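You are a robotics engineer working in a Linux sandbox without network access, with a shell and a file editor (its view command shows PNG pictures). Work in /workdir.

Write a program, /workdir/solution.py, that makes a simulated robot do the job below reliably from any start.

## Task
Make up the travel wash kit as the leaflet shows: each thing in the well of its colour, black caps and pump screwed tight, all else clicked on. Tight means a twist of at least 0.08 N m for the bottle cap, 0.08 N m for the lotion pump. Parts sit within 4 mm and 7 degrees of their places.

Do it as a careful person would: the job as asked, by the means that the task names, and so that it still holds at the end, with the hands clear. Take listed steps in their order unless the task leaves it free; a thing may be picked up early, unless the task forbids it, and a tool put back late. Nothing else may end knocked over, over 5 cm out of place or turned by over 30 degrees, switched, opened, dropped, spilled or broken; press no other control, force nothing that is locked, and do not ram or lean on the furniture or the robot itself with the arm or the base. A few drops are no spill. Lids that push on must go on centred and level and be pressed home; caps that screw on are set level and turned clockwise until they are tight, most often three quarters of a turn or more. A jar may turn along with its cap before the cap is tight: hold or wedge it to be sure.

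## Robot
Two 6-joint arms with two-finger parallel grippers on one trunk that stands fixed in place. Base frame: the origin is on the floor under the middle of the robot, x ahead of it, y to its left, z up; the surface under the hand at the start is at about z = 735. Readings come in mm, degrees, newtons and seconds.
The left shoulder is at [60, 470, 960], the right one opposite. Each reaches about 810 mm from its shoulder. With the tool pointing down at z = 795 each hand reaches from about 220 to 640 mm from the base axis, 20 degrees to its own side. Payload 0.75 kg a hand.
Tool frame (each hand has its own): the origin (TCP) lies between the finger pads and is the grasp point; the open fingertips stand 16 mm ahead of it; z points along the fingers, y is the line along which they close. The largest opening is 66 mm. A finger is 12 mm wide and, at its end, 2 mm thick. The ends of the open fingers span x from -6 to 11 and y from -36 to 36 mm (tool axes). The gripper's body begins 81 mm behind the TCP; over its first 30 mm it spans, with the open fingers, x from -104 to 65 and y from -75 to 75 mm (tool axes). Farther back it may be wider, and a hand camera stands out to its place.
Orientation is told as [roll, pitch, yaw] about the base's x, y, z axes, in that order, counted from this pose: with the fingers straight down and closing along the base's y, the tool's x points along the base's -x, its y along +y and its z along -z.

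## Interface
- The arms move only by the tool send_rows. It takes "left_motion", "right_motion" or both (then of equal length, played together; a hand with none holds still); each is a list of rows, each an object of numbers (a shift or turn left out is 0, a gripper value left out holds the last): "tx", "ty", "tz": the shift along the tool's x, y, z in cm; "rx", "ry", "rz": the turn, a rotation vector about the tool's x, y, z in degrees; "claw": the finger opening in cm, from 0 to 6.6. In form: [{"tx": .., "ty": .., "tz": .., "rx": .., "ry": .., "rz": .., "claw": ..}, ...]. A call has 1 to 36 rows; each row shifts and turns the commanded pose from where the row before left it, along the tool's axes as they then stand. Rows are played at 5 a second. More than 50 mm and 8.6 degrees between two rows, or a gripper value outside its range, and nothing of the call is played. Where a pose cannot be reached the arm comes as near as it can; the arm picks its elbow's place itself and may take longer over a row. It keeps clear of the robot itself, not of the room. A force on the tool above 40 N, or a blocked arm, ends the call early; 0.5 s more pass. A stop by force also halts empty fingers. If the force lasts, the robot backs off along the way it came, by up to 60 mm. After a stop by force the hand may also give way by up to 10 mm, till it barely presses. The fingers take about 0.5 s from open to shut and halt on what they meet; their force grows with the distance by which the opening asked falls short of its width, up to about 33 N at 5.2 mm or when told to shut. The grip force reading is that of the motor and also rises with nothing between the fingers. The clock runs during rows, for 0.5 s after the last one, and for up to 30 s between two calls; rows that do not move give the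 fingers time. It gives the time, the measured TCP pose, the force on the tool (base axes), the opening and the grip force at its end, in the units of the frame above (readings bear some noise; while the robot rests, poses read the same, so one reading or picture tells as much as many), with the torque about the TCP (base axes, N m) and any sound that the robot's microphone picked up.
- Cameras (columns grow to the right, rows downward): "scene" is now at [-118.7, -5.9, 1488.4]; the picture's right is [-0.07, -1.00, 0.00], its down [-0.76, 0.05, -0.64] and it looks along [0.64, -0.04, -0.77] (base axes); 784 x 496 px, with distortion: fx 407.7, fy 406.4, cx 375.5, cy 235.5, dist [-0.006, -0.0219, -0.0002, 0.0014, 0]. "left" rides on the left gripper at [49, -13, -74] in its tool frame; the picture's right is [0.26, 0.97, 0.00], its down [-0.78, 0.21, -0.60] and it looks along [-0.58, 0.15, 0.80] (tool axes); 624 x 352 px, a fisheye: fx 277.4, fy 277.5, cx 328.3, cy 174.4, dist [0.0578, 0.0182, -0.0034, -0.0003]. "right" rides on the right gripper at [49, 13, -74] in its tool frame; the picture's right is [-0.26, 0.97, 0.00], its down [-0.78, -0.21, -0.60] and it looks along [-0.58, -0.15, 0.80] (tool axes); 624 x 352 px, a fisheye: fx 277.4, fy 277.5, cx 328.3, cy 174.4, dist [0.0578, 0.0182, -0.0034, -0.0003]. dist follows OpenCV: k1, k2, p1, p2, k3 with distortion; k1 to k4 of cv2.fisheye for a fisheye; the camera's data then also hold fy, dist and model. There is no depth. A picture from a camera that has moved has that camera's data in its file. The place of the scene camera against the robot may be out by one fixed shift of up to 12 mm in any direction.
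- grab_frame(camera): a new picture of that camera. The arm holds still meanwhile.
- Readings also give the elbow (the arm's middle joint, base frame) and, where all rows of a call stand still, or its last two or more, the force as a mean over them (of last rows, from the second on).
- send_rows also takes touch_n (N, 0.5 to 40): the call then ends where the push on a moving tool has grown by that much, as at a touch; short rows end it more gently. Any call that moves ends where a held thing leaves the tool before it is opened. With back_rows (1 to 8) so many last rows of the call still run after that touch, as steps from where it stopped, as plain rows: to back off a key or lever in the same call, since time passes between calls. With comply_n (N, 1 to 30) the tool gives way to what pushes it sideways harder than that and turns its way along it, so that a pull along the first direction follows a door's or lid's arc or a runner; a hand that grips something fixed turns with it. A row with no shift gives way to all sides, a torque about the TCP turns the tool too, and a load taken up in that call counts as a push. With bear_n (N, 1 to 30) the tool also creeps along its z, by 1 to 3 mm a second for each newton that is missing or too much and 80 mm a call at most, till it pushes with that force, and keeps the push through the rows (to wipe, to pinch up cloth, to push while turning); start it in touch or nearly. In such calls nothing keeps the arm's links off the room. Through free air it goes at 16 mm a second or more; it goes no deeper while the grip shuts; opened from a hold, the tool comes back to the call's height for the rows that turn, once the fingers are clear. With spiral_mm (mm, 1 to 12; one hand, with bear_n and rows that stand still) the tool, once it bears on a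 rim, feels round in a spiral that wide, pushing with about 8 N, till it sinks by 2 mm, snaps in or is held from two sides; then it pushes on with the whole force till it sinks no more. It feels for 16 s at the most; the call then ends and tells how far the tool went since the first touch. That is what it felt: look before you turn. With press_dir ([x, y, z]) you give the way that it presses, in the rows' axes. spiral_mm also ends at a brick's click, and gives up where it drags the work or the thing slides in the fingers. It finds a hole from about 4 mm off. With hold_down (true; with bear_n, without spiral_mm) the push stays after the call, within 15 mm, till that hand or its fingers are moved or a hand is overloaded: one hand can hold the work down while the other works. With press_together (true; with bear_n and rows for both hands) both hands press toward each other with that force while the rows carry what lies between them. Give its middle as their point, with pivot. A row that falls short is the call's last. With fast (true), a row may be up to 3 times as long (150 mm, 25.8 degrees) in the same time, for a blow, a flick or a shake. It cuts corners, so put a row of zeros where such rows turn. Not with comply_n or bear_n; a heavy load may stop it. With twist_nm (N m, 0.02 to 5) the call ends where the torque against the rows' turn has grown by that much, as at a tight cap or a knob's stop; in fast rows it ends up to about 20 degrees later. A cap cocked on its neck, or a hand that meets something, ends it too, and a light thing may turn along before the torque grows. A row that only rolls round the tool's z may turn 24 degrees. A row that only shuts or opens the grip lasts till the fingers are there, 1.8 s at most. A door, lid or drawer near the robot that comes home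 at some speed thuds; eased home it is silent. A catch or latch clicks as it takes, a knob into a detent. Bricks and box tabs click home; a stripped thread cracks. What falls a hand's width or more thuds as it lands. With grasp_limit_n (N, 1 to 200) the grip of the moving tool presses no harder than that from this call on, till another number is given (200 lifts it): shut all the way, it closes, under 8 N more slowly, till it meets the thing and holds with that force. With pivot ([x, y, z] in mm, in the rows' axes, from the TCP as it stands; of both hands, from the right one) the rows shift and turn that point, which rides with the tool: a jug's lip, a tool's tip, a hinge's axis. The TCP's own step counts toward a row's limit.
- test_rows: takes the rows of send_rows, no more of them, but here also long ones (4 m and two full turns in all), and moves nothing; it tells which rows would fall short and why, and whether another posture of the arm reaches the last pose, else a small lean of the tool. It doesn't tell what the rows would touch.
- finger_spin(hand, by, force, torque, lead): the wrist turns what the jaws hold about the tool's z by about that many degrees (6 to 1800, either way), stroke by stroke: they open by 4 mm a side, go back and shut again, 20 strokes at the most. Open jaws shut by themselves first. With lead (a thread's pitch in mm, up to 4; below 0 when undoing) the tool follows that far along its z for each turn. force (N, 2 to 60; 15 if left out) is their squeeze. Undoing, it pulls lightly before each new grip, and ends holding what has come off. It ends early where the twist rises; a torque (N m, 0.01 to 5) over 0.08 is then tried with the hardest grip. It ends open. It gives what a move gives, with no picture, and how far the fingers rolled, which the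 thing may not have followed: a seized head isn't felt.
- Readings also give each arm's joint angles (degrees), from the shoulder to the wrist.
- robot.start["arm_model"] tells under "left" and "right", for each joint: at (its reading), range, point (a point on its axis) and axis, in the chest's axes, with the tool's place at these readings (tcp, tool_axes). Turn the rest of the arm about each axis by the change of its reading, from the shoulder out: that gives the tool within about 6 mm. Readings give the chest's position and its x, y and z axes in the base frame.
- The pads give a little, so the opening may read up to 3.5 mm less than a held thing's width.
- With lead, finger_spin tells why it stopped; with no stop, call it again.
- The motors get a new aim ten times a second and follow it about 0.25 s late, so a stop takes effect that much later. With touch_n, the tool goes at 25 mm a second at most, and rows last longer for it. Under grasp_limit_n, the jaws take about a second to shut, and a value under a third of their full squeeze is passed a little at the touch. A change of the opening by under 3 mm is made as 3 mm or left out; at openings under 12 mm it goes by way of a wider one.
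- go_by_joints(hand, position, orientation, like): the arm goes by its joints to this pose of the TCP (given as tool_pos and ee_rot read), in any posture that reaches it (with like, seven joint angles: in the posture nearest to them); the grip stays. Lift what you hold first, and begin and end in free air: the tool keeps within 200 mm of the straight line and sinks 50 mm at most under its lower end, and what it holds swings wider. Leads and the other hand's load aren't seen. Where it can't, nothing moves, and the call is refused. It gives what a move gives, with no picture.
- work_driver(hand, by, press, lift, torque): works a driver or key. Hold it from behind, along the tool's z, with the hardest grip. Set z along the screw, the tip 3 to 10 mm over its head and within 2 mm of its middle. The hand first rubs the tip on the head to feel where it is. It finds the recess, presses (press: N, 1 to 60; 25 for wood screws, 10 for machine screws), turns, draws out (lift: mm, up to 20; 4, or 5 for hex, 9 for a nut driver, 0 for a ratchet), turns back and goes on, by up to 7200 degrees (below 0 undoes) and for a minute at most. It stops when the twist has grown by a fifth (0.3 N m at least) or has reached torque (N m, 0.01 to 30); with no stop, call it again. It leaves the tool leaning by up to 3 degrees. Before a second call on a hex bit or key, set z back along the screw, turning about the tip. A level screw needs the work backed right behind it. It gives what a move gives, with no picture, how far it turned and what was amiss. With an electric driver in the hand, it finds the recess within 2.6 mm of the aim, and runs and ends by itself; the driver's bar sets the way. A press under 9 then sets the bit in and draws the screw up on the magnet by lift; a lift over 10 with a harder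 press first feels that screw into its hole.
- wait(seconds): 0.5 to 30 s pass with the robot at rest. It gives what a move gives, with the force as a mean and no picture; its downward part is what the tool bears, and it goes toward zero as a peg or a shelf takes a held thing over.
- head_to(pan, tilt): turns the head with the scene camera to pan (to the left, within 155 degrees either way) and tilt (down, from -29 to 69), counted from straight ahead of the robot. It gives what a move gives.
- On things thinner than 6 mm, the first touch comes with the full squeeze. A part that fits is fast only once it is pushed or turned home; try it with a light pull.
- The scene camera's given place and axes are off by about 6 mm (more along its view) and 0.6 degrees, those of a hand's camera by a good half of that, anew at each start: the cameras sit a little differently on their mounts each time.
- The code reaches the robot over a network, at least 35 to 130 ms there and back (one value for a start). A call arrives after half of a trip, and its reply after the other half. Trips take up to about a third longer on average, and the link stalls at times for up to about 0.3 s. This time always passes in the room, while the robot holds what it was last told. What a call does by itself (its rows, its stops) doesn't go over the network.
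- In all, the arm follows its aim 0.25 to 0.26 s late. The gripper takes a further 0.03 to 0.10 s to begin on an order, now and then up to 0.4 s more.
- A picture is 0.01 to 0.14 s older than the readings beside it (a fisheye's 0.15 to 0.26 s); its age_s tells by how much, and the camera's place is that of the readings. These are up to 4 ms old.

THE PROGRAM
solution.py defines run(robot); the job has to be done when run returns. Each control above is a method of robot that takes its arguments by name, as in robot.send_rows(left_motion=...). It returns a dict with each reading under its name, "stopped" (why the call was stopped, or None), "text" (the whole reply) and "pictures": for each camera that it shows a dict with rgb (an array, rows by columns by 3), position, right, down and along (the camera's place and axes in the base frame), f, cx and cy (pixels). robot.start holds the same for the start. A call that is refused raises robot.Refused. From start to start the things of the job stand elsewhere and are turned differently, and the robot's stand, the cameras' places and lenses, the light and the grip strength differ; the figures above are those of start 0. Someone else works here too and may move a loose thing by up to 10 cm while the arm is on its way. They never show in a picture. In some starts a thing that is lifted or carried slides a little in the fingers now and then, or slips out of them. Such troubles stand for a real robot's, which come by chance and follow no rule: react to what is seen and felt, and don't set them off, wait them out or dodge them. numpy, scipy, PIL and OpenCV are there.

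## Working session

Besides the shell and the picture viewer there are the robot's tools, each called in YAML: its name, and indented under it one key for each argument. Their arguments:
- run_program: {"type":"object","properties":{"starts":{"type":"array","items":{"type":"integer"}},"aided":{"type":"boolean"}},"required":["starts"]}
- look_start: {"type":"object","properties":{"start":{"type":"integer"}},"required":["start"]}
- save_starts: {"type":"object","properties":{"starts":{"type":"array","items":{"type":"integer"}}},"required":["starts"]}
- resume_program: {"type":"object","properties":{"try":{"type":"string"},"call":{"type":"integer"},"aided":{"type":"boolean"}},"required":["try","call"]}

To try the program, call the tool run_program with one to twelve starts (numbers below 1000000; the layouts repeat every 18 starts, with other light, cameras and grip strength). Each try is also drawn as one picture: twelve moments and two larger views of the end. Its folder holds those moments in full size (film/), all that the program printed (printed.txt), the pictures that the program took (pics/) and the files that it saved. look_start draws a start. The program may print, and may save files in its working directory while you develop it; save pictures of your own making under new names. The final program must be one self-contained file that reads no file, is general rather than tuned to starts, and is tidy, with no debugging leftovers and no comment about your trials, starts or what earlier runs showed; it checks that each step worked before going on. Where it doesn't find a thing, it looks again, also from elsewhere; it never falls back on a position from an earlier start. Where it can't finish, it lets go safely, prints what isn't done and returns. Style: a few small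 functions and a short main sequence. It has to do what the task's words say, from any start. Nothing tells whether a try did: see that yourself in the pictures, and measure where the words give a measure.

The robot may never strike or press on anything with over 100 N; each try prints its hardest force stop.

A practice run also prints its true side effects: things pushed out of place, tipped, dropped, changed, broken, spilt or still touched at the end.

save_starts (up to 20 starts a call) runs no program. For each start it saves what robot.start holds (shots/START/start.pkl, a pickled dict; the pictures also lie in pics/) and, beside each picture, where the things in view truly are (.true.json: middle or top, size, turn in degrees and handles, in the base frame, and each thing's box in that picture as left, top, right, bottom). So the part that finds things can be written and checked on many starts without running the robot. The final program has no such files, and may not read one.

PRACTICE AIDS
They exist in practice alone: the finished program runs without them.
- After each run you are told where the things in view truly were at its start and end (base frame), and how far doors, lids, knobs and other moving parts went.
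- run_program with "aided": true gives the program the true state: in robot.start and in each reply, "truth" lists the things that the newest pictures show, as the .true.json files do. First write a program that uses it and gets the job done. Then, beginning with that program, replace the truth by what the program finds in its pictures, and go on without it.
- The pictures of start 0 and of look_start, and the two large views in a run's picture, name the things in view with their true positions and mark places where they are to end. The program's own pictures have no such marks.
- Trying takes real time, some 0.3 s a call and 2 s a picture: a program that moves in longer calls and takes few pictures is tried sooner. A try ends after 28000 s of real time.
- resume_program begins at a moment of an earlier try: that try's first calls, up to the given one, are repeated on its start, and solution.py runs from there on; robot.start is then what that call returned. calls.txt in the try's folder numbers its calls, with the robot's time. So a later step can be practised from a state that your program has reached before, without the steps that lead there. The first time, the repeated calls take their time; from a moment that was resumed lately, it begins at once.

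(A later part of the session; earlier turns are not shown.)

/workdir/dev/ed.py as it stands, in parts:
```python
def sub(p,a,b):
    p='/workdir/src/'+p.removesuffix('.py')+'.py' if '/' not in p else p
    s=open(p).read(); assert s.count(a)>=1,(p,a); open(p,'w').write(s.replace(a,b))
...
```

```bash
cd /workdir && python3 - <<'E'
import sys; sys.path.insert(0,'dev')
from ed import sub
sub('f_things','pushed=(0, 15), sure_at=0.8)','pushed=(0, 15))')
E
python3 dev/build.py final && python3 dev/lint.py && grep -n -i -E "open\(|pickle|truth|DBG|start [0-9]|trial|earlier run" solution.py; cp solution.py tmp/solution_run038.py; cp -r src tmp/src_run038; cat src/h_room.py src/i_calib.py
```

```text
2127 lines
unused globals []
attrs only stored set()
longest functions [(33, 'fit'), (27, 'find_edges'), (26, 'screw'), (23, 'kit'), (22, 'put_in'), (22, 'lower'), (22, 'free_path'), (22, 'assemble')]
lines >120: 18 >130: 0
# ---------------------------------------------------------------- room for the hand

def lattice(xs, ys, zs, step):
    lines = [np.linspace(a, b, int(abs(b - a) / step) + 2) for a, b in (xs, ys, zs)]
    return np.array([p for p in itertools.product(*lines) if any(v in (ends[0], ends[-1]) for v, ends in zip(p, lines))])


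FINGER_SKIN = np.unique(np.vstack(
    [lattice((-2 - 17 * s, 10 + 10 * s), (5 * s, 2 + 22 * s), (17 - 52 * s,) * 2, 9) for s in np.linspace(0, 1, 8)]
    + [lattice((-25, 25), (5, 34), (-44, -75), 13)]), axis=0)
BODY = [((-30, 30), (-78, 78), (-111, -77)), ((30, 69), (-34, 34), (-111, -64)), ((-108, -35), (-34, 34), (-150, -77)),
        ((-44, 44), (-50, 50), (-235, -125))]
BODY_SKIN = np.vstack([lattice(*block, step) for block, step in zip(BODY, (12, 11, 14, 16))])
PARKED = {"left": np.array([25, -30, 125, 0, 85, 0.0]), "right": np.array([-10, -30, 125, 0, 85, 0.0])}
FURNITURE = [Thing("table", box(2000, 2000, 0, TABLE_Z), T=pose()), Thing("trunk", box(165, 900, 700, 840), T=pose())]
USUAL_LOOKS = (range(-30, 31, 15), range(-15, 31, 15), (-55, -25, 0, 25, 55))  # the hand's yaws, leans and rolls
ALL_LOOKS = (range(-60, 61, 20), range(-15, 61, 15), range(-150, 151, 25))
UNSEEN = Thing("what may be on the table", box(2000, 2000, 0, TABLE_Z + 95), T=pose())
DETOURS = [  # how far up, and which share of the way back to HOME
    (0, 0), (0, 0.15), (0, 0.3), (50, 0.15), (50, 0.5), (100, 0.2), (100, 0.6), (160, 0.3), (160, 1), (0, 1)]


def clusters(points, depth):
    if not depth:
        return points[None]
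    points, half = points[np.argsort(points[:, np.ptp(points, axis=0).argmax()])], (len(points) + 1) // 2
    return np.vstack([clusters(points[:half], depth - 1), clusters(points[-half:], depth - 1)])


@functools.cache
def hand_skin(width):
    """Clusters of points on the fingertips, and on the rest of the hand."""
    points = np.vstack([finger_points(FINGER_SKIN, width, 1), finger_points(FINGER_SKIN, width, -1), BODY_SKIN])
    return clusters(points[points[:, 2] > 0], 1), clusters(points[points[:, 2] <= 0], 6)


def hand_room(tools, width, obstacles, limit=25.0):
    """How near the hand comes to the obstacles at each of its poses; the fingertips may come closer from above."""
    tips, rest = hand_skin(round(width))
    return np.minimum(clearances(shifted(tools, 6 * Z), tips, obstacles, limit), clearances(tools, rest, obstacles, limit))


def arm_at(side, tool, width):
    """A hand and the room that the robot keeps round its forearm, as obstacles for the other hand."""
    _, points, axes = chain(side, backward(side, tool))
    forearm = pose(points[2], np.column_stack([np.cross(axes[2], axes[3]), axes[2], axes[3]]))
    finger = Solid((-77, 25, 1, 17, 17), (-35, 22, 1, 15, 15), (17, 6, 1, 1, 1))
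    return [Thing("forearm", cylinder(100, FOREARM), T=forearm),
            *(Thing("hand", box((x[1] - x[0]) / 2, y[1], *z), T=tool @ pose(np.mean(x) * X)) for x, y, z in BODY),
            *(Thing("finger", finger, T=spun(tool @ pose(2.5 * X), angle) @ pose(width / 2 * Y)) for angle in (0, 180))]


def joint_path(side, corners):
    """Joint angles for each row along straight lines between the corners."""
    fine = np.vstack([np.linspace(a, b, 12, endpoint=False) for a, b in zip(corners, corners[1:])] + [corners[-1]])
    poses = [forward(side, q) for q in fine]
    rows = [max(gap(A, B) / 38, np.linalg.norm(to_rotvec(A[:3, :3].T @ B[:3, :3])) / 6.2, abs(a - b).max() / 7) + 1e-6
            for A, B, a, b in zip(poses, poses[1:], fine, fine[1:])]
    along = np.r_[0, np.cumsum(rows)]
    return np.column_stack([np.interp(eased(along[-1]) * along[-1], along, column) for column in fine.T])


def free_path(arm, goal, obstacles, load, width):
    """A path to the joint angles goal that draws up and back as far as needed."""
    def room(path):
        tools = np.array([forward(arm.side, q) for q in path])
        return np.minimum(hand_room(tools, width, obstacles, 26.0), clearances(tools, load[None], obstacles, 26.0))

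    def way_out(q, rise, share):
        higher = backward(arm.side, shifted(forward(arm.side, q), rise * Z), q)
        higher = higher if within_reach(higher) else q
        return [q, higher, higher + share * (HOME - higher) * [0, 1, 1, 1, 1, 0]]

    needed, options = room([arm.q, goal]).min() - 1, []
    for rise, share in DETOURS:
        path = joint_path(arm.side, way_out(arm.q, rise, share) + way_out(goal, rise, share)[::-1])
        bulge = np.minimum(np.arange(len(path)), np.arange(len(path))[::-1])
        options.append(((room(path) - np.minimum(needed + 4 * bulge, 25)).min(), path))
        if options[-1][0] > 0:
            break
    spare, path = max(options, key=lambda option: option[0])
    print("   travel", arm.side, "share", f"{rise}/{share}", "spare", round(spare, 1), "needed", round(needed, 1), "rows", len(path))  #DBG
    if spare < -15:
        raise NoWay("no free way for the hand")
    return path


def travel(arm, goal, obstacles, load=FINGERTIP[None], width=None):
    """Goes to the joint angles goal; load is what the hand holds, as points in the tool's frame."""
    if not within_reach(goal):
        raise Trouble(OUT_OF_REACH)
    arm.drift = np.zeros(3)
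    path = free_path(arm, goal, obstacles, load, max(arm.width, width or 0))
    stopped = arm.follow(path, width, rest=0)
    if stopped == OUT_OF_REACH:  # rows can't always take the wrist through its straight posture
        path = path[min(abs(path - arm.q)[:, [0, 1, 2, 4]].max(1).argmin() + 3, len(path) - 1):]
        arm.anchor(path[0])
        stopped = OUT_OF_REACH if abs(path[0] - arm.q).max() > 8 else arm.follow(path, rest=0)
    if stopped:
        raise NoWay(stopped) if stopped == OUT_OF_REACH else Trouble(stopped)
    arm.anchor()


def is_parked(arm):
    return abs(arm.q - PARKED[arm.side]).max() < 12


def park(arm, obstacles):
    if not is_parked(arm):
        travel(arm, PARKED[arm.side], obstacles, width=66)


def viewpoints(arm, point, distance, obstacles, looks, room=24.0):
    """Postures for a look down at the point, each with its line of sight and how many things are in that."""
    R = np.array([hand_axes(heading(point - SHOULDER[arm.side]) + yaw, lean) @ turn(Z, roll)
                  for yaw, lean, roll in itertools.product(*looks)])
    sights = R @ unit(arm.nominal_mount[:3, 2] + 0.15 * Z)
    tools = np.array(list(map(pose, point - distance * sights - R @ arm.nominal_mount[:3, 3], R)))
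    q = backward(arm.side, tools)
    good = within_reach(q) & (q[:, 4] > 20) & (sights[:, 2] < -0.4)
    good[good] = hand_room(tools[good], 66, obstacles, room + 1) > room
    rays = point - sights[good, None] * np.arange(24, distance, 8)[:, None]
    hiding = sum((thing.distance(rays).min(1) < 8) & (thing.distance(point) > 15) for thing in obstacles)
    return list(zip(q[good], sights[good], hiding))
# ---------------------------------------------------------------- learning the arms' errors

def caddy_viewpoints(arm, caddy, obstacles, n=9):
    """Postures, as unlike each other as can be, from which the hand's camera sees the caddy; the plainest one first."""
    found = [q for distance in (220, 270) for q, *_ in viewpoints(arm, caddy[:3, 3], distance, obstacles, ALL_LOOKS, 38.0)
             if posture_cost(q) < 6]
    weights = np.array([2, 2, 1.5, 1, 1.5, 0.5])
    chosen = [min(found, key=lambda q: abs(q[3]) + abs(q[5]) - tilt(forward(arm.side, q)))]
    while len(chosen) < n:
        chosen.append(max(found, key=lambda q: min(np.linalg.norm((q - c) * weights) for c in chosen)))
    return chosen[:1] + sorted(chosen[1:], key=lambda q: q[5])


def fingertip_sighting(arm, view):
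    """Where the middle between the fingertips lies in the camera's frame."""
    view.clear = np.ones_like(view.clear)
    starts = [view.tool @ pose(step) for step in itertools.product((0, -5, 5), repeat=3)]
    T, share, _ = best_fit(fit([view], lambda eye: finger_edges(arm.width), view.tool, (4, 4, 4, 0.4, 0.4, 0.4),
                               (12, 8, 5, 3, 2), start=start) for start in starts)
    print("   fingers", arm.width, apply(inverse(view.T) @ T, FINGERTIP), round(share, 2))  #DBG
    return [apply(inverse(view.T) @ T, FINGERTIP)] if share > 0.9 else []


def solve_errors(arms, sightings, fingertips, caddy):
    """Sets the arms' errors so that all sightings agree, and returns the caddy's pose."""
    n = len(ERROR_SPREAD)

    def misfits(x):
        T, out = nudged(caddy, np.r_[x[-3:-1], 0, 0, 0, x[-1]]), [x[:-3], x[-3:] / [15, 15, 3]]
        for k, arm in enumerate(arms):
            errors = x[k * n:k * n + n] * ERROR_SPREAD
            for read, seen in sightings[arm]:
                miss = inverse(T) @ arm.camera(read, errors) @ seen
                out += [miss[:3, 3] / 0.5, to_rotvec(miss[:3, :3]) / 0.15]
            out += [(apply(arm.mount(errors), tip) - FINGERTIP) / 0.3 for tip in fingertips[arm]]
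        return np.concatenate(out)

    x = least_squares(misfits, np.zeros(n * len(arms) + 3), loss="soft_l1", f_scale=3).x
    for k, arm in enumerate(arms):
        arm.errors = x[k * n:k * n + n] * ERROR_SPREAD
        len(arms) > 1 and print("   errors", arm.side, arm.errors, len(sightings[arm]))  #DBG
    len(arms) > 1 and print("   misfit", misfits(x)[2 * n + 3:].std(), abs(misfits(x)[2 * n + 3:]).max())  #DBG
    return nudged(caddy, np.r_[x[-3:-1], 0, 0, 0, x[-1]])


def calibrate(arms, caddy, obstacles):
    """Looks at the caddy from several sides with each hand; returns its true pose."""
    sightings, fingertips = {arm: [] for arm in arms}, {arm: [] for arm in arms}
    for arm in arms:
        guess, greys = caddy, []
        for q, width in zip(caddy_viewpoints(arm, caddy, obstacles), itertools.cycle((66, 40, 66, 52))):
            travel(arm, q, obstacles, width=width)
            arm.send([{}])
            view = arm.look()
            fingertips[arm] += fingertip_sighting(arm, copy.copy(view))
            rough = search_caddy(view, guess, 50, (-6, -3, 0, 3, 6), (0.92, 0.96, 1, 1.04, 1.08))
            T, share, _ = fit_caddy(view, rough)
            print("   caddy", round(share, 2))  #DBG
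            if share > 0.8:
                sightings[arm].append((view.read, inverse(view.T) @ T))
                greys.append(caddy_grey(view, T))
                guess = solve_errors([arm], sightings, fingertips, caddy)
        park(arm, obstacles)
        if len(greys) < 3:
            raise Trouble(f"the {arm.side} hand's camera does not find the caddy")
        arm.grey = np.median(greys, 0)
    return solve_errors(arms, sightings, fingertips, caddy)
```

run_program:
  starts: [217,188,189,172,173,174,211,176,177,178,179,180]

```text
start 217: the program ran to its end; ended at 2675 s after 1600 calls; force stops 0; side effects: none; picture: runs/038_start217/film.png
truly, at the start (base frame, mm): wash kit caddy middle [511.0, -44.0, 751.0], turned -90.0 degrees; shampoo bottle middle [504.0, 317.0, 774.0], turned 142.0 degrees; conditioner bottle middle [349.0, 48.0, 774.0], turned -59.0 degrees; lotion bottle middle [363.0, 168.0, 774.0], turned -29.0 degrees; day cream pot middle [402.0, -312.0, 750.0], turned -11.0 degrees; night cream pot middle [484.0, 119.0, 750.0], turned 162.0 degrees; toothbrush handle middle [413.0, -99.0, 770.0], turned -157.0 degrees; lip balm middle [334.0, -184.0, 766.0], turned 27.0 degrees; bottle nozzle middle [454.0, 276.0, 743.0], turned 176.0 degrees; bottle cap middle [515.0, 207.0, 747.0], turned 149.0 degrees; bottle nozzle middle [603.0, 334.0, 743.0], turned 97.0 degrees; bottle cap middle [456.0, 191.0, 747.0], turned 60.0 degrees; pot lid middle [433.0, 334.0, 740.0], turned 174.0 degrees; pot lid middle [362.0, 307.0, 740.0], turned 32.0 degrees; lotion pump middle [509.0, -219.0, 750.0], turned -143.0 degrees; pump cover middle [343.0, -109.0, 747.0], turned 18.0 degrees
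truly, at the end (base frame, mm): wash kit caddy middle [510.0, -46.0, 751.0], turned -92.0 degrees; shampoo bottle middle [546.0, 19.0, 780.0], turned 85.0 degrees; conditioner bottle middle [543.0, -47.0, 780.0], turned -94.0 degrees; lotion bottle middle [541.0, -113.0, 780.0], turned -93.0 degrees; day cream pot middle [483.0, 35.0, 770.0], turned 97.0 degrees; night cream pot middle [482.0, -22.0, 770.0], turned 139.0 degrees; toothbrush handle middle [480.0, -77.0, 776.0], turned -177.0 degrees; lip balm middle [478.0, -127.0, 772.0], turned 26.0 degrees; bottle cap middle [543.0, -47.0, 820.0], turned 28.0 degrees; bottle cap middle [546.0, 19.0, 820.0], turned -178.0 degrees; pot lid middle [482.0, -22.0, 785.0], turned 74.0 degrees; pot lid middle [483.0, 35.0, 785.0], turned 67.0 degrees; lotion pump middle [541.0, -113.0, 803.0], turned 62.0 degrees; pump cover middle [541.0, -113.0, 836.0], turned 9.0 degrees; toothbrush cover middle [480.0, -77.0, 839.0], turned 179.0 degrees; roller spool middle [350.0, 600.0, 774.0], turned -90.0 degrees
The kit is made up.

start 188: the program ran to its end; ended at 2623 s after 1728 calls; force stops 0; side effects: none; picture: runs/038_start188/film.png
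truly, at the start (base frame, mm): wash kit caddy middle [502.0, -88.0, 751.0], turned -86.0 degrees; shampoo bottle middle [533.0, 102.0, 774.0], turned -81.0 degrees; conditioner bottle middle [604.0, 249.0, 774.0], turned 161.0 degrees; lotion bottle middle [316.0, -114.0, 774.0], turned -154.0 degrees; day cream pot middle [323.0, -23.0, 750.0], turned -106.0 degrees; night cream pot middle [386.0, 9.0, 750.0], turned -17.0 degrees; toothbrush handle middle [328.0, -247.0, 770.0], turned -38.0 degrees; lip balm middle [300.0, -293.0, 766.0], turned 91.0 degrees; bottle nozzle middle [399.0, 184.0, 743.0], turned -98.0 degrees; bottle cap middle [374.0, -84.0, 747.0], turned -71.0 degrees; bottle nozzle middle [528.0, 188.0, 743.0], turned 76.0 degrees; bottle cap middle [391.0, 132.0, 747.0], turned 137.0 degrees; pot lid middle [455.0, 252.0, 740.0], turned -130.0 degrees; pot lid middle [318.0, 69.0, 740.0], turned 162.0 degrees; lotion pump middle [482.0, -363.0, 750.0], turned 67.0 degrees; pump cover middle [341.0, -181.0, 747.0], turned -119.0 degrees
truly, at the end (base frame, mm): wash kit caddy middle [503.0, -89.0, 751.0], turned -86.0 degrees; shampoo bottle middle [533.0, -20.0, 780.0], turned -89.0 degrees; conditioner bottle middle [537.0, -86.0, 780.0], turned 90.0 degrees; lotion bottle middle [541.0, -152.0, 780.0], turned -88.0 degrees; day cream pot middle [470.0, -11.0, 770.0], turned -118.0 degrees; night cream pot middle [473.0, -66.0, 770.0], turned -14.0 degrees; toothbrush handle middle [477.0, -122.0, 776.0], turned -70.0 degrees; lip balm middle [480.0, -172.0, 772.0], turned 102.0 degrees; bottle cap middle [537.0, -86.0, 820.0], turned 90.0 degrees; bottle cap middle [533.0, -20.0, 820.0], turned 37.0 degrees; pot lid middle [470.0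, -11.0, 785.0], turned 179.0 degrees; pot lid middle [473.0, -66.0, 785.0], turned 148.0 degrees; lotion pump middle [541.0, -152.0, 803.0], turned 64.0 degrees; pump cover middle [541.0, -152.0, 836.0], turned -134.0 degrees; toothbrush head middle [477.0, -122.0, 834.0], turned -84.0 degrees; toothbrush cover middle [477.0, -123.0, 839.0], turned -176.0 degrees
The kit is made up.

start 189: the program ran to its end; ended at 2549 s after 1620 calls; force stops 0; side effects: none; picture: runs/038_start189/film.png
truly, at the start (base frame, mm): wash kit caddy middle [456.0, -82.0, 751.0], turned -90.0 degrees; shampoo bottle middle [648.0, 226.0, 774.0], turned 18.0 degrees; conditioner bottle middle [396.0, 226.0, 774.0], turned 79.0 degrees; lotion bottle middle [328.0, -46.0, 774.0], turned -20.0 degrees; day cream pot middle [410.0, -260.0, 750.0], turned 173.0 degrees; night cream pot middle [379.0, 127.0, 750.0], turned 60.0 degrees; toothbrush handle middle [488.0, 77.0, 770.0], turned 40.0 degrees; lip balm middle [361.0, -187.0, 766.0], turned -149.0 degrees; bottle nozzle middle [294.0, -100.0, 743.0], turned 39.0 degrees; bottle cap middle [306.0, 279.0, 747.0], turned -153.0 degrees; bottle nozzle middle [359.0, 62.0, 743.0], turned -154.0 degrees; bottle cap middle [577.0, 235.0, 747.0], turned -150.0 degrees; pot lid middle [436.0, 320.0, 740.0], turned -109.0 degrees; pot lid middle [513.0, 230.0, 740.0], turned 156.0 degrees; lotion pump middle [299.0, -194.0, 750.0], turned 100.0 degrees; pump cover middle [365.0, -350.0, 747.0], turned -11.0 degrees
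truly, at the end (base frame, mm): wash kit caddy middle [456.0, -82.0, 751.0], turned -91.0 degrees; shampoo bottle middle [491.0, -17.0, 780.0], turned 87.0 degrees; conditioner bottle middle [490.0, -83.0, 780.0], turned 87.0 degrees; lotion bottle middle [489.0, -148.0, 780.0], turned 90.0 degrees; day cream pot middle [428.0, -3.0, 770.0], turned -179.0 degrees; night cream pot middle [428.0, -59.0, 770.0], turned 93.0 degrees; toothbrush handle middle [427.0, -113.0, 776.0], turned -16.0 degrees; lip balm middle [426.0, -164.0, 772.0], turned -135.0 degrees; bottle cap middle [491.0, -17.0, 820.0], turned 105.0 degrees; bottle cap middle [490.0, -83.0, 820.0], turned 53.0 degrees; pot lid middle [428.0, -3.0, 785.0], turned 152.0 degrees; pot lid middle [428.0, -59.0, 785.0], turned 155.0 degrees; lotion pump middle [489.0, -148.0, 803.0], turned 45.0 degrees; pump cover middle [489.0, -148.0, 836.0], turned -11.0 degrees; toothbrush cover middle [427.0, -113.0, 839.0], turned -145.0 degrees; roller spool middle [300.0, 600.0, 774.0], turned -90.0 degrees
The kit is made up.

start 172: the program ran to its end; ended at 2704 s after 1645 calls; force stops 1, the hardest at 40 N; side effects: none; picture: runs/038_start172/film.png
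truly, at the start (base frame, mm): wash kit caddy middle [502.0, 13.0, 751.0], turned -91.0 degrees; shampoo bottle middle [598.0, 406.0, 774.0], turned 93.0 degrees; conditioner bottle middle [306.0, 386.0, 774.0], turned 107.0 degrees; lotion bottle middle [537.0, 286.0, 774.0], turned 55.0 degrees; day cream pot middle [408.0, -230.0, 750.0], turned -27.0 degrees; night cream pot middle [637.0, 331.0, 750.0], turned -99.0 degrees; toothbrush handle middle [372.0, -80.0, 770.0], turned -131.0 degrees; lip balm middle [531.0, 232.0, 766.0], turned 45.0 degrees; bottle nozzle middle [378.0, 157.0, 743.0], turned 67.0 degrees; bottle cap middle [344.0, 50.0, 747.0], turned -9.0 degrees; bottle nozzle middle [353.0, 219.0, 743.0], turned 142.0 degrees; bottle cap middle [348.0, 309.0, 747.0], turned -62.0 degrees; pot lid middle [463.0, 216.0, 740.0], turned 159.0 degrees; pot lid middle [290.0, 231.0, 740.0], turned 3.0 degrees; lotion pump middle [437.0, -154.0, 750.0], turned 120.0 degrees; pump cover middle [315.0, -111.0, 747.0], turned 109.0 degrees
truly, at the end (base frame, mm): wash kit caddy middle [500.0, 15.0, 751.0], turned -90.0 degrees; shampoo bottle middle [534.0, 81.0, 780.0], turned 88.0 degrees; conditioner bottle middle [534.0, 15.0, 780.0], turned -92.0 degrees; lotion bottle middle [535.0, -50.0, 780.0], turned -90.0 degrees; day cream pot middle [471.0, 95.0, 770.0], turned 4.0 degrees; night cream pot middle [471.0, 38.0, 770.0], turned -81.0 degrees; toothbrush handle middle [472.0, -17.0, 776.0], turned -164.0 degrees; lip balm middle [472.0, -67.0, 772.0], turned 34.0 degrees; bottle cap middle [534.0, 81.0, 820.0], turned -172.0 degrees; bottle cap middle [534.0, 15.0, 820.0], turned 80.0 degrees; pot lid middle [471.0, 95.0, 785.0], turned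 132.0 degrees; pot lid middle [471.0, 38.0, 785.0], turned 49.0 degrees; lotion pump middle [535.0, -50.0, 803.0], turned -157.0 degrees; pump cover middle [535.0, -50.0, 836.0], turned 146.0 degrees; toothbrush cover middle [472.0, -17.0, 839.0], turned -176.0 degrees; roller spool middle [350.0, 650.0, 774.0], turned -90.0 degrees
lotion pump: it is not where it was
The kit is made up.

start 173: the program ran to its end; ended at 2489 s after 1605 calls; force stops 1, the hardest at 40 N; side effects: none; picture: runs/038_start173/film.png
truly, at the start (base frame, mm): wash kit caddy middle [506.0, -61.0, 751.0], turned -91.0 degrees; shampoo bottle middle [502.0, 158.0, 774.0], turned 79.0 degrees; conditioner bottle middle [606.0, 226.0, 774.0], turned 155.0 degrees; lotion bottle middle [524.0, 234.0, 774.0], turned -148.0 degrees; day cream pot middle [429.0, 104.0, 750.0], turned 26.0 degrees; night cream pot middle [356.0, -108.0, 750.0], turned 151.0 degrees; toothbrush handle middle [404.0, -329.0, 770.0], turned 144.0 degrees; lip balm middle [346.0, 129.0, 766.0], turned 12.0 degrees; bottle nozzle middle [327.0, -50.0, 743.0], turned 146.0 degrees; bottle cap middle [305.0, 24.0, 747.0], turned -67.0 degrees; bottle nozzle middle [407.0, 17.0, 743.0], turned -56.0 degrees; bottle cap middle [375.0, 306.0, 747.0], turned -141.0 degrees; pot lid middle [509.0, 337.0, 740.0], turned -122.0 degrees; pot lid middle [340.0, 222.0, 740.0], turned -95.0 degrees; lotion pump middle [292.0, -140.0, 750.0], turned 92.0 degrees; pump cover middle [305.0, -218.0, 747.0], turned -15.0 degrees
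truly, at the end (base frame, mm): wash kit caddy middle [506.0, -60.0, 751.0], turned -91.0 degrees; shampoo bottle middle [541.0, 5.0, 780.0], turned 86.0 degrees; conditioner bottle middle [540.0, -61.0, 780.0], turned 88.0 degrees; lotion bottle middle [539.0, -127.0, 780.0], turned -91.0 degrees; day cream pot middle [479.0, 20.0, 770.0], turned 33.0 degrees; night cream pot middle [478.0, -37.0, 770.0], turned 142.0 degrees; toothbrush handle middle [477.0, -92.0, 776.0], turned 124.0 degrees; lip balm middle [475.0, -142.0, 772.0], turned 10.0 degrees; bottle cap middle [540.0, -61.0, 820.0], turned 94.0 degrees; bottle cap middle [541.0, 5.0, 820.0], turned 9.0 degrees; pot lid middle [479.0, 20.0, 785.0], turned 129.0 degrees; pot lid middle [478.0, -37.0, 785.0], turned 148.0 degrees; lotion pump middle [539.0, -127.0, 803.0], turned 36.0 degrees; pump cover middle [539.0, -127.0, 836.0], turned -61.0 degrees; toothbrush cover middle [477.0, -92.0, 839.0], turned -152.0 degrees; roller spool middle [350.0, 600.0, 774.0], turned -90.0 degrees
The kit is made up.

start 174: the program ran to its end; ended at 2532 s after 1564 calls; force stops 0; side effects: none; picture: runs/038_start174/film.png
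truly, at the start (base frame, mm): wash kit caddy middle [502.0, -24.0, 751.0], turned -89.0 degrees; shampoo bottle middle [674.0, 275.0, 774.0], turned 138.0 degrees; conditioner bottle middle [304.0, 285.0, 774.0], turned -66.0 degrees; lotion bottle middle [389.0, 306.0, 774.0], turned 97.0 degrees; day cream pot middle [371.0, 21.0, 750.0], turned 45.0 degrees; night cream pot middle [304.0, 84.0, 750.0], turned 8.0 degrees; toothbrush handle middle [394.0, 166.0, 770.0], turned 64.0 degrees; lip balm middle [293.0, -174.0, 766.0], turned 88.0 degrees; bottle nozzle middle [568.0, 208.0, 743.0], turned 0.0 degrees; bottle cap middle [474.0, 309.0, 747.0], turned -165.0 degrees; bottle nozzle middle [392.0, 362.0, 743.0], turned 178.0 degrees; bottle cap middle [390.0, 87.0, 747.0], turned -4.0 degrees; pot lid middle [600.0, 396.0, 740.0], turned 56.0 degrees; pot lid middle [529.0, 371.0, 740.0], turned 100.0 degrees; lotion pump middle [390.0, -209.0, 750.0], turned 161.0 degrees; pump cover middle [470.0, -197.0, 747.0], turned -59.0 degrees
truly, at the end (base frame, mm): wash kit caddy middle [496.0, -27.0, 751.0], turned -93.0 degrees; shampoo bottle middle [533.0, 37.0, 780.0], turned 86.0 degrees; conditioner bottle middle [530.0, -29.0, 780.0], turned 85.0 degrees; lotion bottle middle [527.0, -95.0, 780.0], turned 87.0 degrees; day cream pot middle [471.0, 53.0, 770.0], turned 53.0 degrees; night cream pot middle [468.0, -2.0, 770.0], turned -20.0 degrees; toothbrush handle middle [466.0, -58.0, 776.0], turned 88.0 degrees; lip balm middle [463.0, -108.0, 772.0], turned 77.0 degrees; bottle cap middle [530.0, -29.0, 820.0], turned -107.0 degrees; bottle cap middle [533.0, 37.0, 820.0], turned 145.0 degrees; pot lid middle [471.0, 53.0, 785.0], turned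 17.0 degrees; pot lid middle [468.0, -2.0, 785.0], turned 26.0 degrees; lotion pump middle [527.0, -95.0, 803.0], turned 32.0 degrees; pump cover middle [527.0, -95.0, 836.0], turned -43.0 degrees; toothbrush cover middle [466.0, -58.0, 839.0], turned 169.0 degrees; roller spool middle [350.0, 650.0, 774.0], turned -90.0 degrees
The kit is made up.

start 211: the program ran to its end; ended at 2847 s after 1761 calls; force stops 0; side effects: none; picture: runs/038_start211/film.png
truly, at the start (base frame, mm): wash kit caddy middle [505.0, -123.0, 751.0], turned -87.0 degrees; shampoo bottle middle [376.0, 238.0, 774.0], turned -120.0 degrees; conditioner bottle middle [360.0, 121.0, 774.0], turned -131.0 degrees; lotion bottle middle [517.0, 224.0, 774.0], turned 43.0 degrees; day cream pot middle [491.0, 148.0, 750.0], turned 7.0 degrees; night cream pot middle [310.0, 58.0, 750.0], turned -83.0 degrees; toothbrush handle middle [304.0, -188.0, 770.0], turned 149.0 degrees; lip balm middle [362.0, -189.0, 766.0], turned -90.0 degrees; bottle nozzle middle [373.0, -233.0, 743.0], turned -49.0 degrees; bottle cap middle [343.0, 178.0, 747.0], turned 166.0 degrees; bottle nozzle middle [514.0, 53.0, 743.0], turned -89.0 degrees; bottle cap middle [454.0, 287.0, 747.0], turned 177.0 degrees; pot lid middle [644.0, 300.0, 740.0], turned 96.0 degrees; pot lid middle [347.0, -78.0, 740.0], turned 124.0 degrees; lotion pump middle [358.0, -347.0, 750.0], turned -66.0 degrees; pump cover middle [375.0, -5.0, 747.0], turned -39.0 degrees
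truly, at the end (base frame, mm): wash kit caddy middle [503.0, -125.0, 751.0], turned -88.0 degrees; shampoo bottle middle [535.0, -58.0, 780.0], turned 89.0 degrees; conditioner bottle middle [538.0, -124.0, 780.0], turned -90.0 degrees; lotion bottle middle [539.0, -190.0, 780.0], turned 90.0 degrees; day cream pot middle [472.0, -46.0, 770.0], turned -37.0 degrees; night cream pot middle [474.0, -102.0, 770.0], turned -118.0 degrees; toothbrush handle middle [475.0, -158.0, 776.0], turned 114.0 degrees; lip balm middle [477.0, -207.0, 772.0], turned -87.0 degrees; bottle cap middle [538.0, -124.0, 820.0], turned -35.0 degrees; bottle cap middle [535.0, -58.0, 820.0], turned -59.0 degrees; pot lid middle [472.0, -46.0, 785.0], turned 45.0 degrees; pot lid middle [474.0, -102.0, 785.0], turned -162.0 degrees; lotion pump middle [539.0, -190.0, 803.0], turned 26.0 degrees; pump cover middle [539.0, -190.0, 836.0], turned -65.0 degrees; toothbrush head middle [476.0, -158.0, 834.0], turned -85.0 degrees; toothbrush cover middle [475.0, -158.0, 839.0], turned -151.0 degrees
The kit is made up.

start 176: the program ran to its end; ended at 2487 s after 1601 calls; force stops 0; side effects: none; picture: runs/038_start176/film.png
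truly, at the start (base frame, mm): wash kit caddy middle [445.0, -53.0, 751.0], turned -89.0 degrees; shampoo bottle middle [428.0, 191.0, 774.0], turned 148.0 degrees; conditioner bottle middle [498.0, 295.0, 774.0], turned -115.0 degrees; lotion bottle middle [650.0, 274.0, 774.0], turned -96.0 degrees; day cream pot middle [368.0, -237.0, 750.0], turned 119.0 degrees; night cream pot middle [582.0, 279.0, 750.0], turned -25.0 degrees; toothbrush handle middle [331.0, 83.0, 770.0], turned 114.0 degrees; lip balm middle [300.0, -187.0, 766.0], turned 95.0 degrees; bottle nozzle middle [271.0, 326.0, 743.0], turned -127.0 degrees; bottle cap middle [263.0, 167.0, 747.0], turned -36.0 degrees; bottle nozzle middle [321.0, -18.0, 743.0], turned -150.0 degrees; bottle cap middle [296.0, -95.0, 747.0], turned 148.0 degrees; pot lid middle [434.0, 120.0, 740.0], turned -92.0 degrees; pot lid middle [362.0, 290.0, 740.0], turned -156.0 degrees; lotion pump middle [545.0, -344.0, 750.0], turned -94.0 degrees; pump cover middle [306.0, -283.0, 747.0], turned 95.0 degrees
truly, at the end (base frame, mm): wash kit caddy middle [445.0, -52.0, 751.0], turned -88.0 degrees; shampoo bottle middle [477.0, 15.0, 780.0], turned 89.0 degrees; conditioner bottle middle [479.0, -51.0, 780.0], turned -92.0 degrees; lotion bottle middle [480.0, -117.0, 780.0], turned -88.0 degrees; day cream pot middle [414.0, 26.0, 770.0], turned 93.0 degrees; night cream pot middle [416.0, -30.0, 770.0], turned -53.0 degrees; toothbrush handle middle [418.0, -85.0, 776.0], turned 71.0 degrees; lip balm middle [419.0, -135.0, 772.0], turned 98.0 degrees; bottle cap middle [479.0, -51.0, 820.0], turned -109.0 degrees; bottle cap middle [477.0, 15.0, 820.0], turned -23.0 degrees; pot lid middle [416.0, -30.0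, 785.0], turned -98.0 degrees; pot lid middle [414.0, 26.0, 785.0], turned 170.0 degrees; lotion pump middle [480.0, -117.0, 803.0], turned 28.0 degrees; pump cover middle [480.0, -117.0, 836.0], turned 60.0 degrees; toothbrush head middle [418.0, -85.0, 834.0], turned -84.0 degrees; toothbrush cover middle [418.0, -85.0, 839.0], turned -138.0 degrees
The kit is made up.

start 177: the program ran to its end; ended at 3298 s after 2155 calls; force stops 0; side effects: none; picture: runs/038_start177/film.png
truly, at the start (base frame, mm): wash kit caddy middle [560.0, -86.0, 751.0], turned -90.0 degrees; shampoo bottle middle [485.0, 109.0, 774.0], turned -68.0 degrees; conditioner bottle middle [399.0, 91.0, 774.0], turned 32.0 degrees; lotion bottle middle [536.0, 203.0, 774.0], turned -173.0 degrees; day cream pot middle [366.0, 237.0, 750.0], turned -144.0 degrees; night cream pot middle [614.0, 223.0, 750.0], turned -149.0 degrees; toothbrush handle middle [404.0, -159.0, 770.0], turned 1.0 degrees; lip balm middle [686.0, -317.0, 766.0], turned 94.0 degrees; bottle nozzle middle [473.0, 295.0, 743.0], turned 151.0 degrees; bottle cap middle [422.0, -106.0, 747.0], turned 135.0 degrees; bottle nozzle middle [457.0, 161.0, 743.0], turned 22.0 degrees; bottle cap middle [428.0, 15.0, 747.0], turned 123.0 degrees; pot lid middle [557.0, 97.0, 740.0], turned -138.0 degrees; pot lid middle [456.0, 227.0, 740.0], turned -133.0 degrees; lotion pump middle [423.0, -277.0, 750.0], turned 122.0 degrees; pump cover middle [502.0, -274.0, 747.0], turned -167.0 degrees
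truly, at the end (base frame, mm): wash kit caddy middle [561.0, -87.0, 751.0], turned -90.0 degrees; shampoo bottle middle [595.0, -21.0, 780.0], turned -93.0 degrees; conditioner bottle middle [594.0, -87.0, 780.0], turned -93.0 degrees; lotion bottle middle [594.0, -153.0, 780.0], turned 89.0 degrees; day cream pot middle [532.0, -7.0, 770.0], turned 112.0 degrees; night cream pot middle [532.0, -63.0, 770.0], turned 167.0 degrees; toothbrush handle middle [532.0, -118.0, 776.0], turned -36.0 degrees; lip balm middle [531.0, -169.0, 772.0], turned 101.0 degrees; bottle cap middle [594.0, -87.0, 820.0], turned 24.0 degrees; bottle cap middle [595.0, -21.0, 820.0], turned -62.0 degrees; pot lid middle [532.0, -63.0, 785.0], turned 159.0 degrees; pot lid middle [532.0, -7.0, 785.0], turned -56.0 degrees; lotion pump middle [594.0, -153.0, 803.0], turned 52.0 degrees; pump cover middle [594.0, -153.0, 836.0], turned -159.0 degrees; toothbrush head middle [532.0, -118.0, 834.0], turned -99.0 degrees; toothbrush cover middle [532.0, -118.0, 839.0], turned -153.0 degrees
The kit is made up.

start 178: the program ran to its end; ended at 2590 s after 1628 calls; force stops 0; side effects: none; picture: runs/038_start178/film.png
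truly, at the start (base frame, mm): wash kit caddy middle [495.0, -5.0, 751.0], turned -90.0 degrees; shampoo bottle middle [306.0, 139.0, 774.0], turned 82.0 degrees; conditioner bottle middle [454.0, 307.0, 774.0], turned 58.0 degrees; lotion bottle middle [351.0, 358.0, 774.0], turned -137.0 degrees; day cream pot middle [335.0, -238.0, 750.0], turned -77.0 degrees; night cream pot middle [370.0, 265.0, 750.0], turned 138.0 degrees; toothbrush handle middle [452.0, -277.0, 770.0], turned 166.0 degrees; lip balm middle [354.0, 101.0, 766.0], turned 51.0 degrees; bottle nozzle middle [640.0, 218.0, 743.0], turned -163.0 degrees; bottle cap middle [296.0, 36.0, 747.0], turned -63.0 degrees; bottle nozzle middle [570.0, 367.0, 743.0], turned -88.0 degrees; bottle cap middle [539.0, 216.0, 747.0], turned 119.0 degrees; pot lid middle [463.0, 215.0, 740.0], turned 82.0 degrees; pot lid middle [382.0, 18.0, 740.0], turned -5.0 degrees; lotion pump middle [462.0, -179.0, 750.0], turned 160.0 degrees; pump cover middle [403.0, -247.0, 747.0], turned 22.0 degrees
truly, at the end (base frame, mm): wash kit caddy middle [494.0, -4.0, 751.0], turned -90.0 degrees; shampoo bottle middle [528.0, 62.0, 780.0], turned 90.0 degrees; conditioner bottle middle [529.0, -4.0, 780.0], turned -90.0 degrees; lotion bottle middle [529.0, -70.0, 780.0], turned -90.0 degrees; day cream pot middle [466.0, 76.0, 770.0], turned -95.0 degrees; night cream pot middle [466.0, 20.0, 770.0], turned 179.0 degrees; toothbrush handle middle [465.0, -36.0, 776.0], turned -174.0 degrees; lip balm middle [466.0, -86.0, 772.0], turned 50.0 degrees; bottle cap middle [529.0, -4.0, 820.0], turned 80.0 degrees; bottle cap middle [528.0, 62.0, 820.0], turned -86.0 degrees; pot lid middle [466.0, 76.0, 785.0],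 turned 75.0 degrees; pot lid middle [466.0, 20.0, 785.0], turned 4.0 degrees; lotion pump middle [529.0, -70.0, 803.0], turned 54.0 degrees; pump cover middle [529.0, -70.0, 836.0], turned 68.0 degrees; toothbrush cover middle [465.0, -36.0, 839.0], turned -153.0 degrees; roller spool middle [350.0, 650.0, 774.0], turned -90.0 degrees
The kit is made up.

start 179: the program ran to its end; ended at 2706 s after 1681 calls; force stops 0; side effects: none; picture: runs/038_start179/film.png
truly, at the start (base frame, mm): wash kit caddy middle [495.0, -17.0, 751.0], turned -93.0 degrees; shampoo bottle middle [324.0, 194.0, 774.0], turned -139.0 degrees; conditioner bottle middle [489.0, 216.0, 774.0], turned -96.0 degrees; lotion bottle middle [607.0, 406.0, 774.0], turned 111.0 degrees; day cream pot middle [350.0, -85.0, 750.0], turned -180.0 degrees; night cream pot middle [370.0, 133.0, 750.0], turned 91.0 degrees; toothbrush handle middle [325.0, -134.0, 770.0], turned -70.0 degrees; lip balm middle [471.0, 144.0, 766.0], turned 92.0 degrees; bottle nozzle middle [316.0, 22.0, 743.0], turned -77.0 degrees; bottle cap middle [443.0, 294.0, 747.0], turned -130.0 degrees; bottle nozzle middle [368.0, 249.0, 743.0], turned 68.0 degrees; bottle cap middle [589.0, 291.0, 747.0], turned 135.0 degrees; pot lid middle [425.0, 362.0, 740.0], turned -60.0 degrees; pot lid middle [578.0, 224.0, 740.0], turned -121.0 degrees; lotion pump middle [379.0, 11.0, 750.0], turned 69.0 degrees; pump cover middle [304.0, -22.0, 747.0], turned -2.0 degrees
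truly, at the end (base frame, mm): wash kit caddy middle [496.0, -18.0, 751.0], turned -94.0 degrees; shampoo bottle middle [534.0, 46.0, 780.0], turned -97.0 degrees; conditioner bottle middle [530.0, -20.0, 780.0], turned -97.0 degrees; lotion bottle middle [526.0, -86.0, 780.0], turned 88.0 degrees; day cream pot middle [472.0, 63.0, 770.0], turned -164.0 degrees; night cream pot middle [469.0, 7.0, 770.0], turned 53.0 degrees; toothbrush handle middle [465.0, -49.0, 776.0], turned -112.0 degrees; lip balm middle [462.0, -98.0, 772.0], turned 2.0 degrees; bottle cap middle [534.0, 46.0, 820.0], turned -18.0 degrees; bottle cap middle [530.0, -20.0, 820.0], turned -15.0 degrees; pot lid middle [469.0, 7.0, 785.0], turned -144.0 degrees; pot lid middle [472.0, 63.0, 785.0], turned -171.0 degrees; lotion pump middle [526.0, -86.0, 803.0], turned 41.0 degrees; pump cover middle [526.0, -86.0, 836.0], turned -3.0 degrees; toothbrush cover middle [465.0, -49.0, 839.0], turned -149.0 degrees; roller spool middle [350.0, 650.0, 774.0], turned -90.0 degrees
lip balm: it is not where it was
The kit is made up.

start 180: the program ran to its end; ended at 2714 s after 1618 calls; force stops 0; side effects: none; picture: runs/038_start180/film.png
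truly, at the start (base frame, mm): wash kit caddy middle [459.0, -71.0, 751.0], turned -89.0 degrees; shampoo bottle middle [376.0, 338.0, 774.0], turned 157.0 degrees; conditioner bottle middle [396.0, 172.0, 774.0], turned -65.0 degrees; lotion bottle middle [341.0, -44.0, 774.0], turned -143.0 degrees; day cream pot middle [336.0, -131.0, 750.0], turned 9.0 degrees; night cream pot middle [274.0, -157.0, 750.0], turned 88.0 degrees; toothbrush handle middle [251.0, -304.0, 770.0], turned -58.0 degrees; lip balm middle [265.0, -1.0, 766.0], turned 93.0 degrees; bottle nozzle middle [348.0, 114.0, 743.0], turned -118.0 degrees; bottle cap middle [531.0, 309.0, 747.0], turned 20.0 degrees; bottle nozzle middle [411.0, 96.0, 743.0], turned 122.0 degrees; bottle cap middle [335.0, 167.0, 747.0], turned -128.0 degrees; pot lid middle [296.0, 273.0, 740.0], turned 49.0 degrees; pot lid middle [575.0, 207.0, 740.0], turned 82.0 degrees; lotion pump middle [298.0, -332.0, 750.0], turned -87.0 degrees; pump cover middle [404.0, -314.0, 747.0], turned -77.0 degrees
truly, at the end (base frame, mm): wash kit caddy middle [448.0, -77.0, 751.0], turned -90.0 degrees; shampoo bottle middle [483.0, -12.0, 780.0], turned 87.0 degrees; conditioner bottle middle [482.0, -78.0, 780.0], turned -94.0 degrees; lotion bottle middle [482.0, -143.0, 780.0], turned -89.0 degrees; day cream pot middle [420.0, 2.0, 770.0], turned 18.0 degrees; night cream pot middle [420.0, -54.0, 770.0], turned 63.0 degrees; toothbrush handle middle [420.0, -109.0, 776.0], turned -104.0 degrees; lip balm middle [419.0, -159.0, 772.0], turned 74.0 degrees; bottle cap middle [482.0, -77.0, 820.0], turned 61.0 degrees; bottle cap middle [483.0, -12.0, 820.0], turned 94.0 degrees; pot lid middle [420.0, -54.0,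 785.0], turned 120.0 degrees; pot lid middle [420.0, 2.0, 785.0], turned 37.0 degrees; lotion pump middle [482.0, -143.0, 803.0], turned 52.0 degrees; pump cover middle [482.0, -143.0, 836.0], turned -86.0 degrees; toothbrush cover middle [420.0, -109.0, 839.0], turned 175.0 degrees; roller spool middle [300.0, 600.0, 774.0], turned -90.0 degrees
The kit is made up.
```

```bash
cd /workdir && cmp solution.py runs/038_start217/solution.py && echo "solution.py is the tested file"; grep -c -E "#DBG|open\(|pickle|truth" solution.py; for s in 172 173; do echo "== $s"; grep -v -E "^[0-9]+ [0-9.]+ s (send_rows|grab_frame|go_by_joints|head_to)$" runs/038_start$s/calls.txt | head -5; cat runs/038_start$s/printed.txt; done
python3 - <<'E'
import cv2,glob,os,numpy as np
ims=[]
for run in sorted(glob.glob('/workdir/runs/038_*')):
    fs=sorted([f for f in glob.glob(run+'/pics/*.png') if 'scene' not in f],key=lambda f:int(os.path.basename(f).split('_')[0]))
    im=cv2.imread(fs[-3])[::-1,::-1][:,72:552].copy(); im=np.clip((im/255)**.8*255,0,255).astype(np.uint8)
    cv2.putText(im,run.split('_')[-1],(5,20),0,0.6,(0,255,255),1); ims.append(im)
cv2.imwrite('/workdir/tmp/m.png',np.vstack([np.hstack(ims[i:i+4]) for i in range(0,12,4)]))
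E
```

```text
solution.py is the tested file
0
== 172
lotion pump: it is not where it was
The kit is made up.
== 173
The kit is made up.
```

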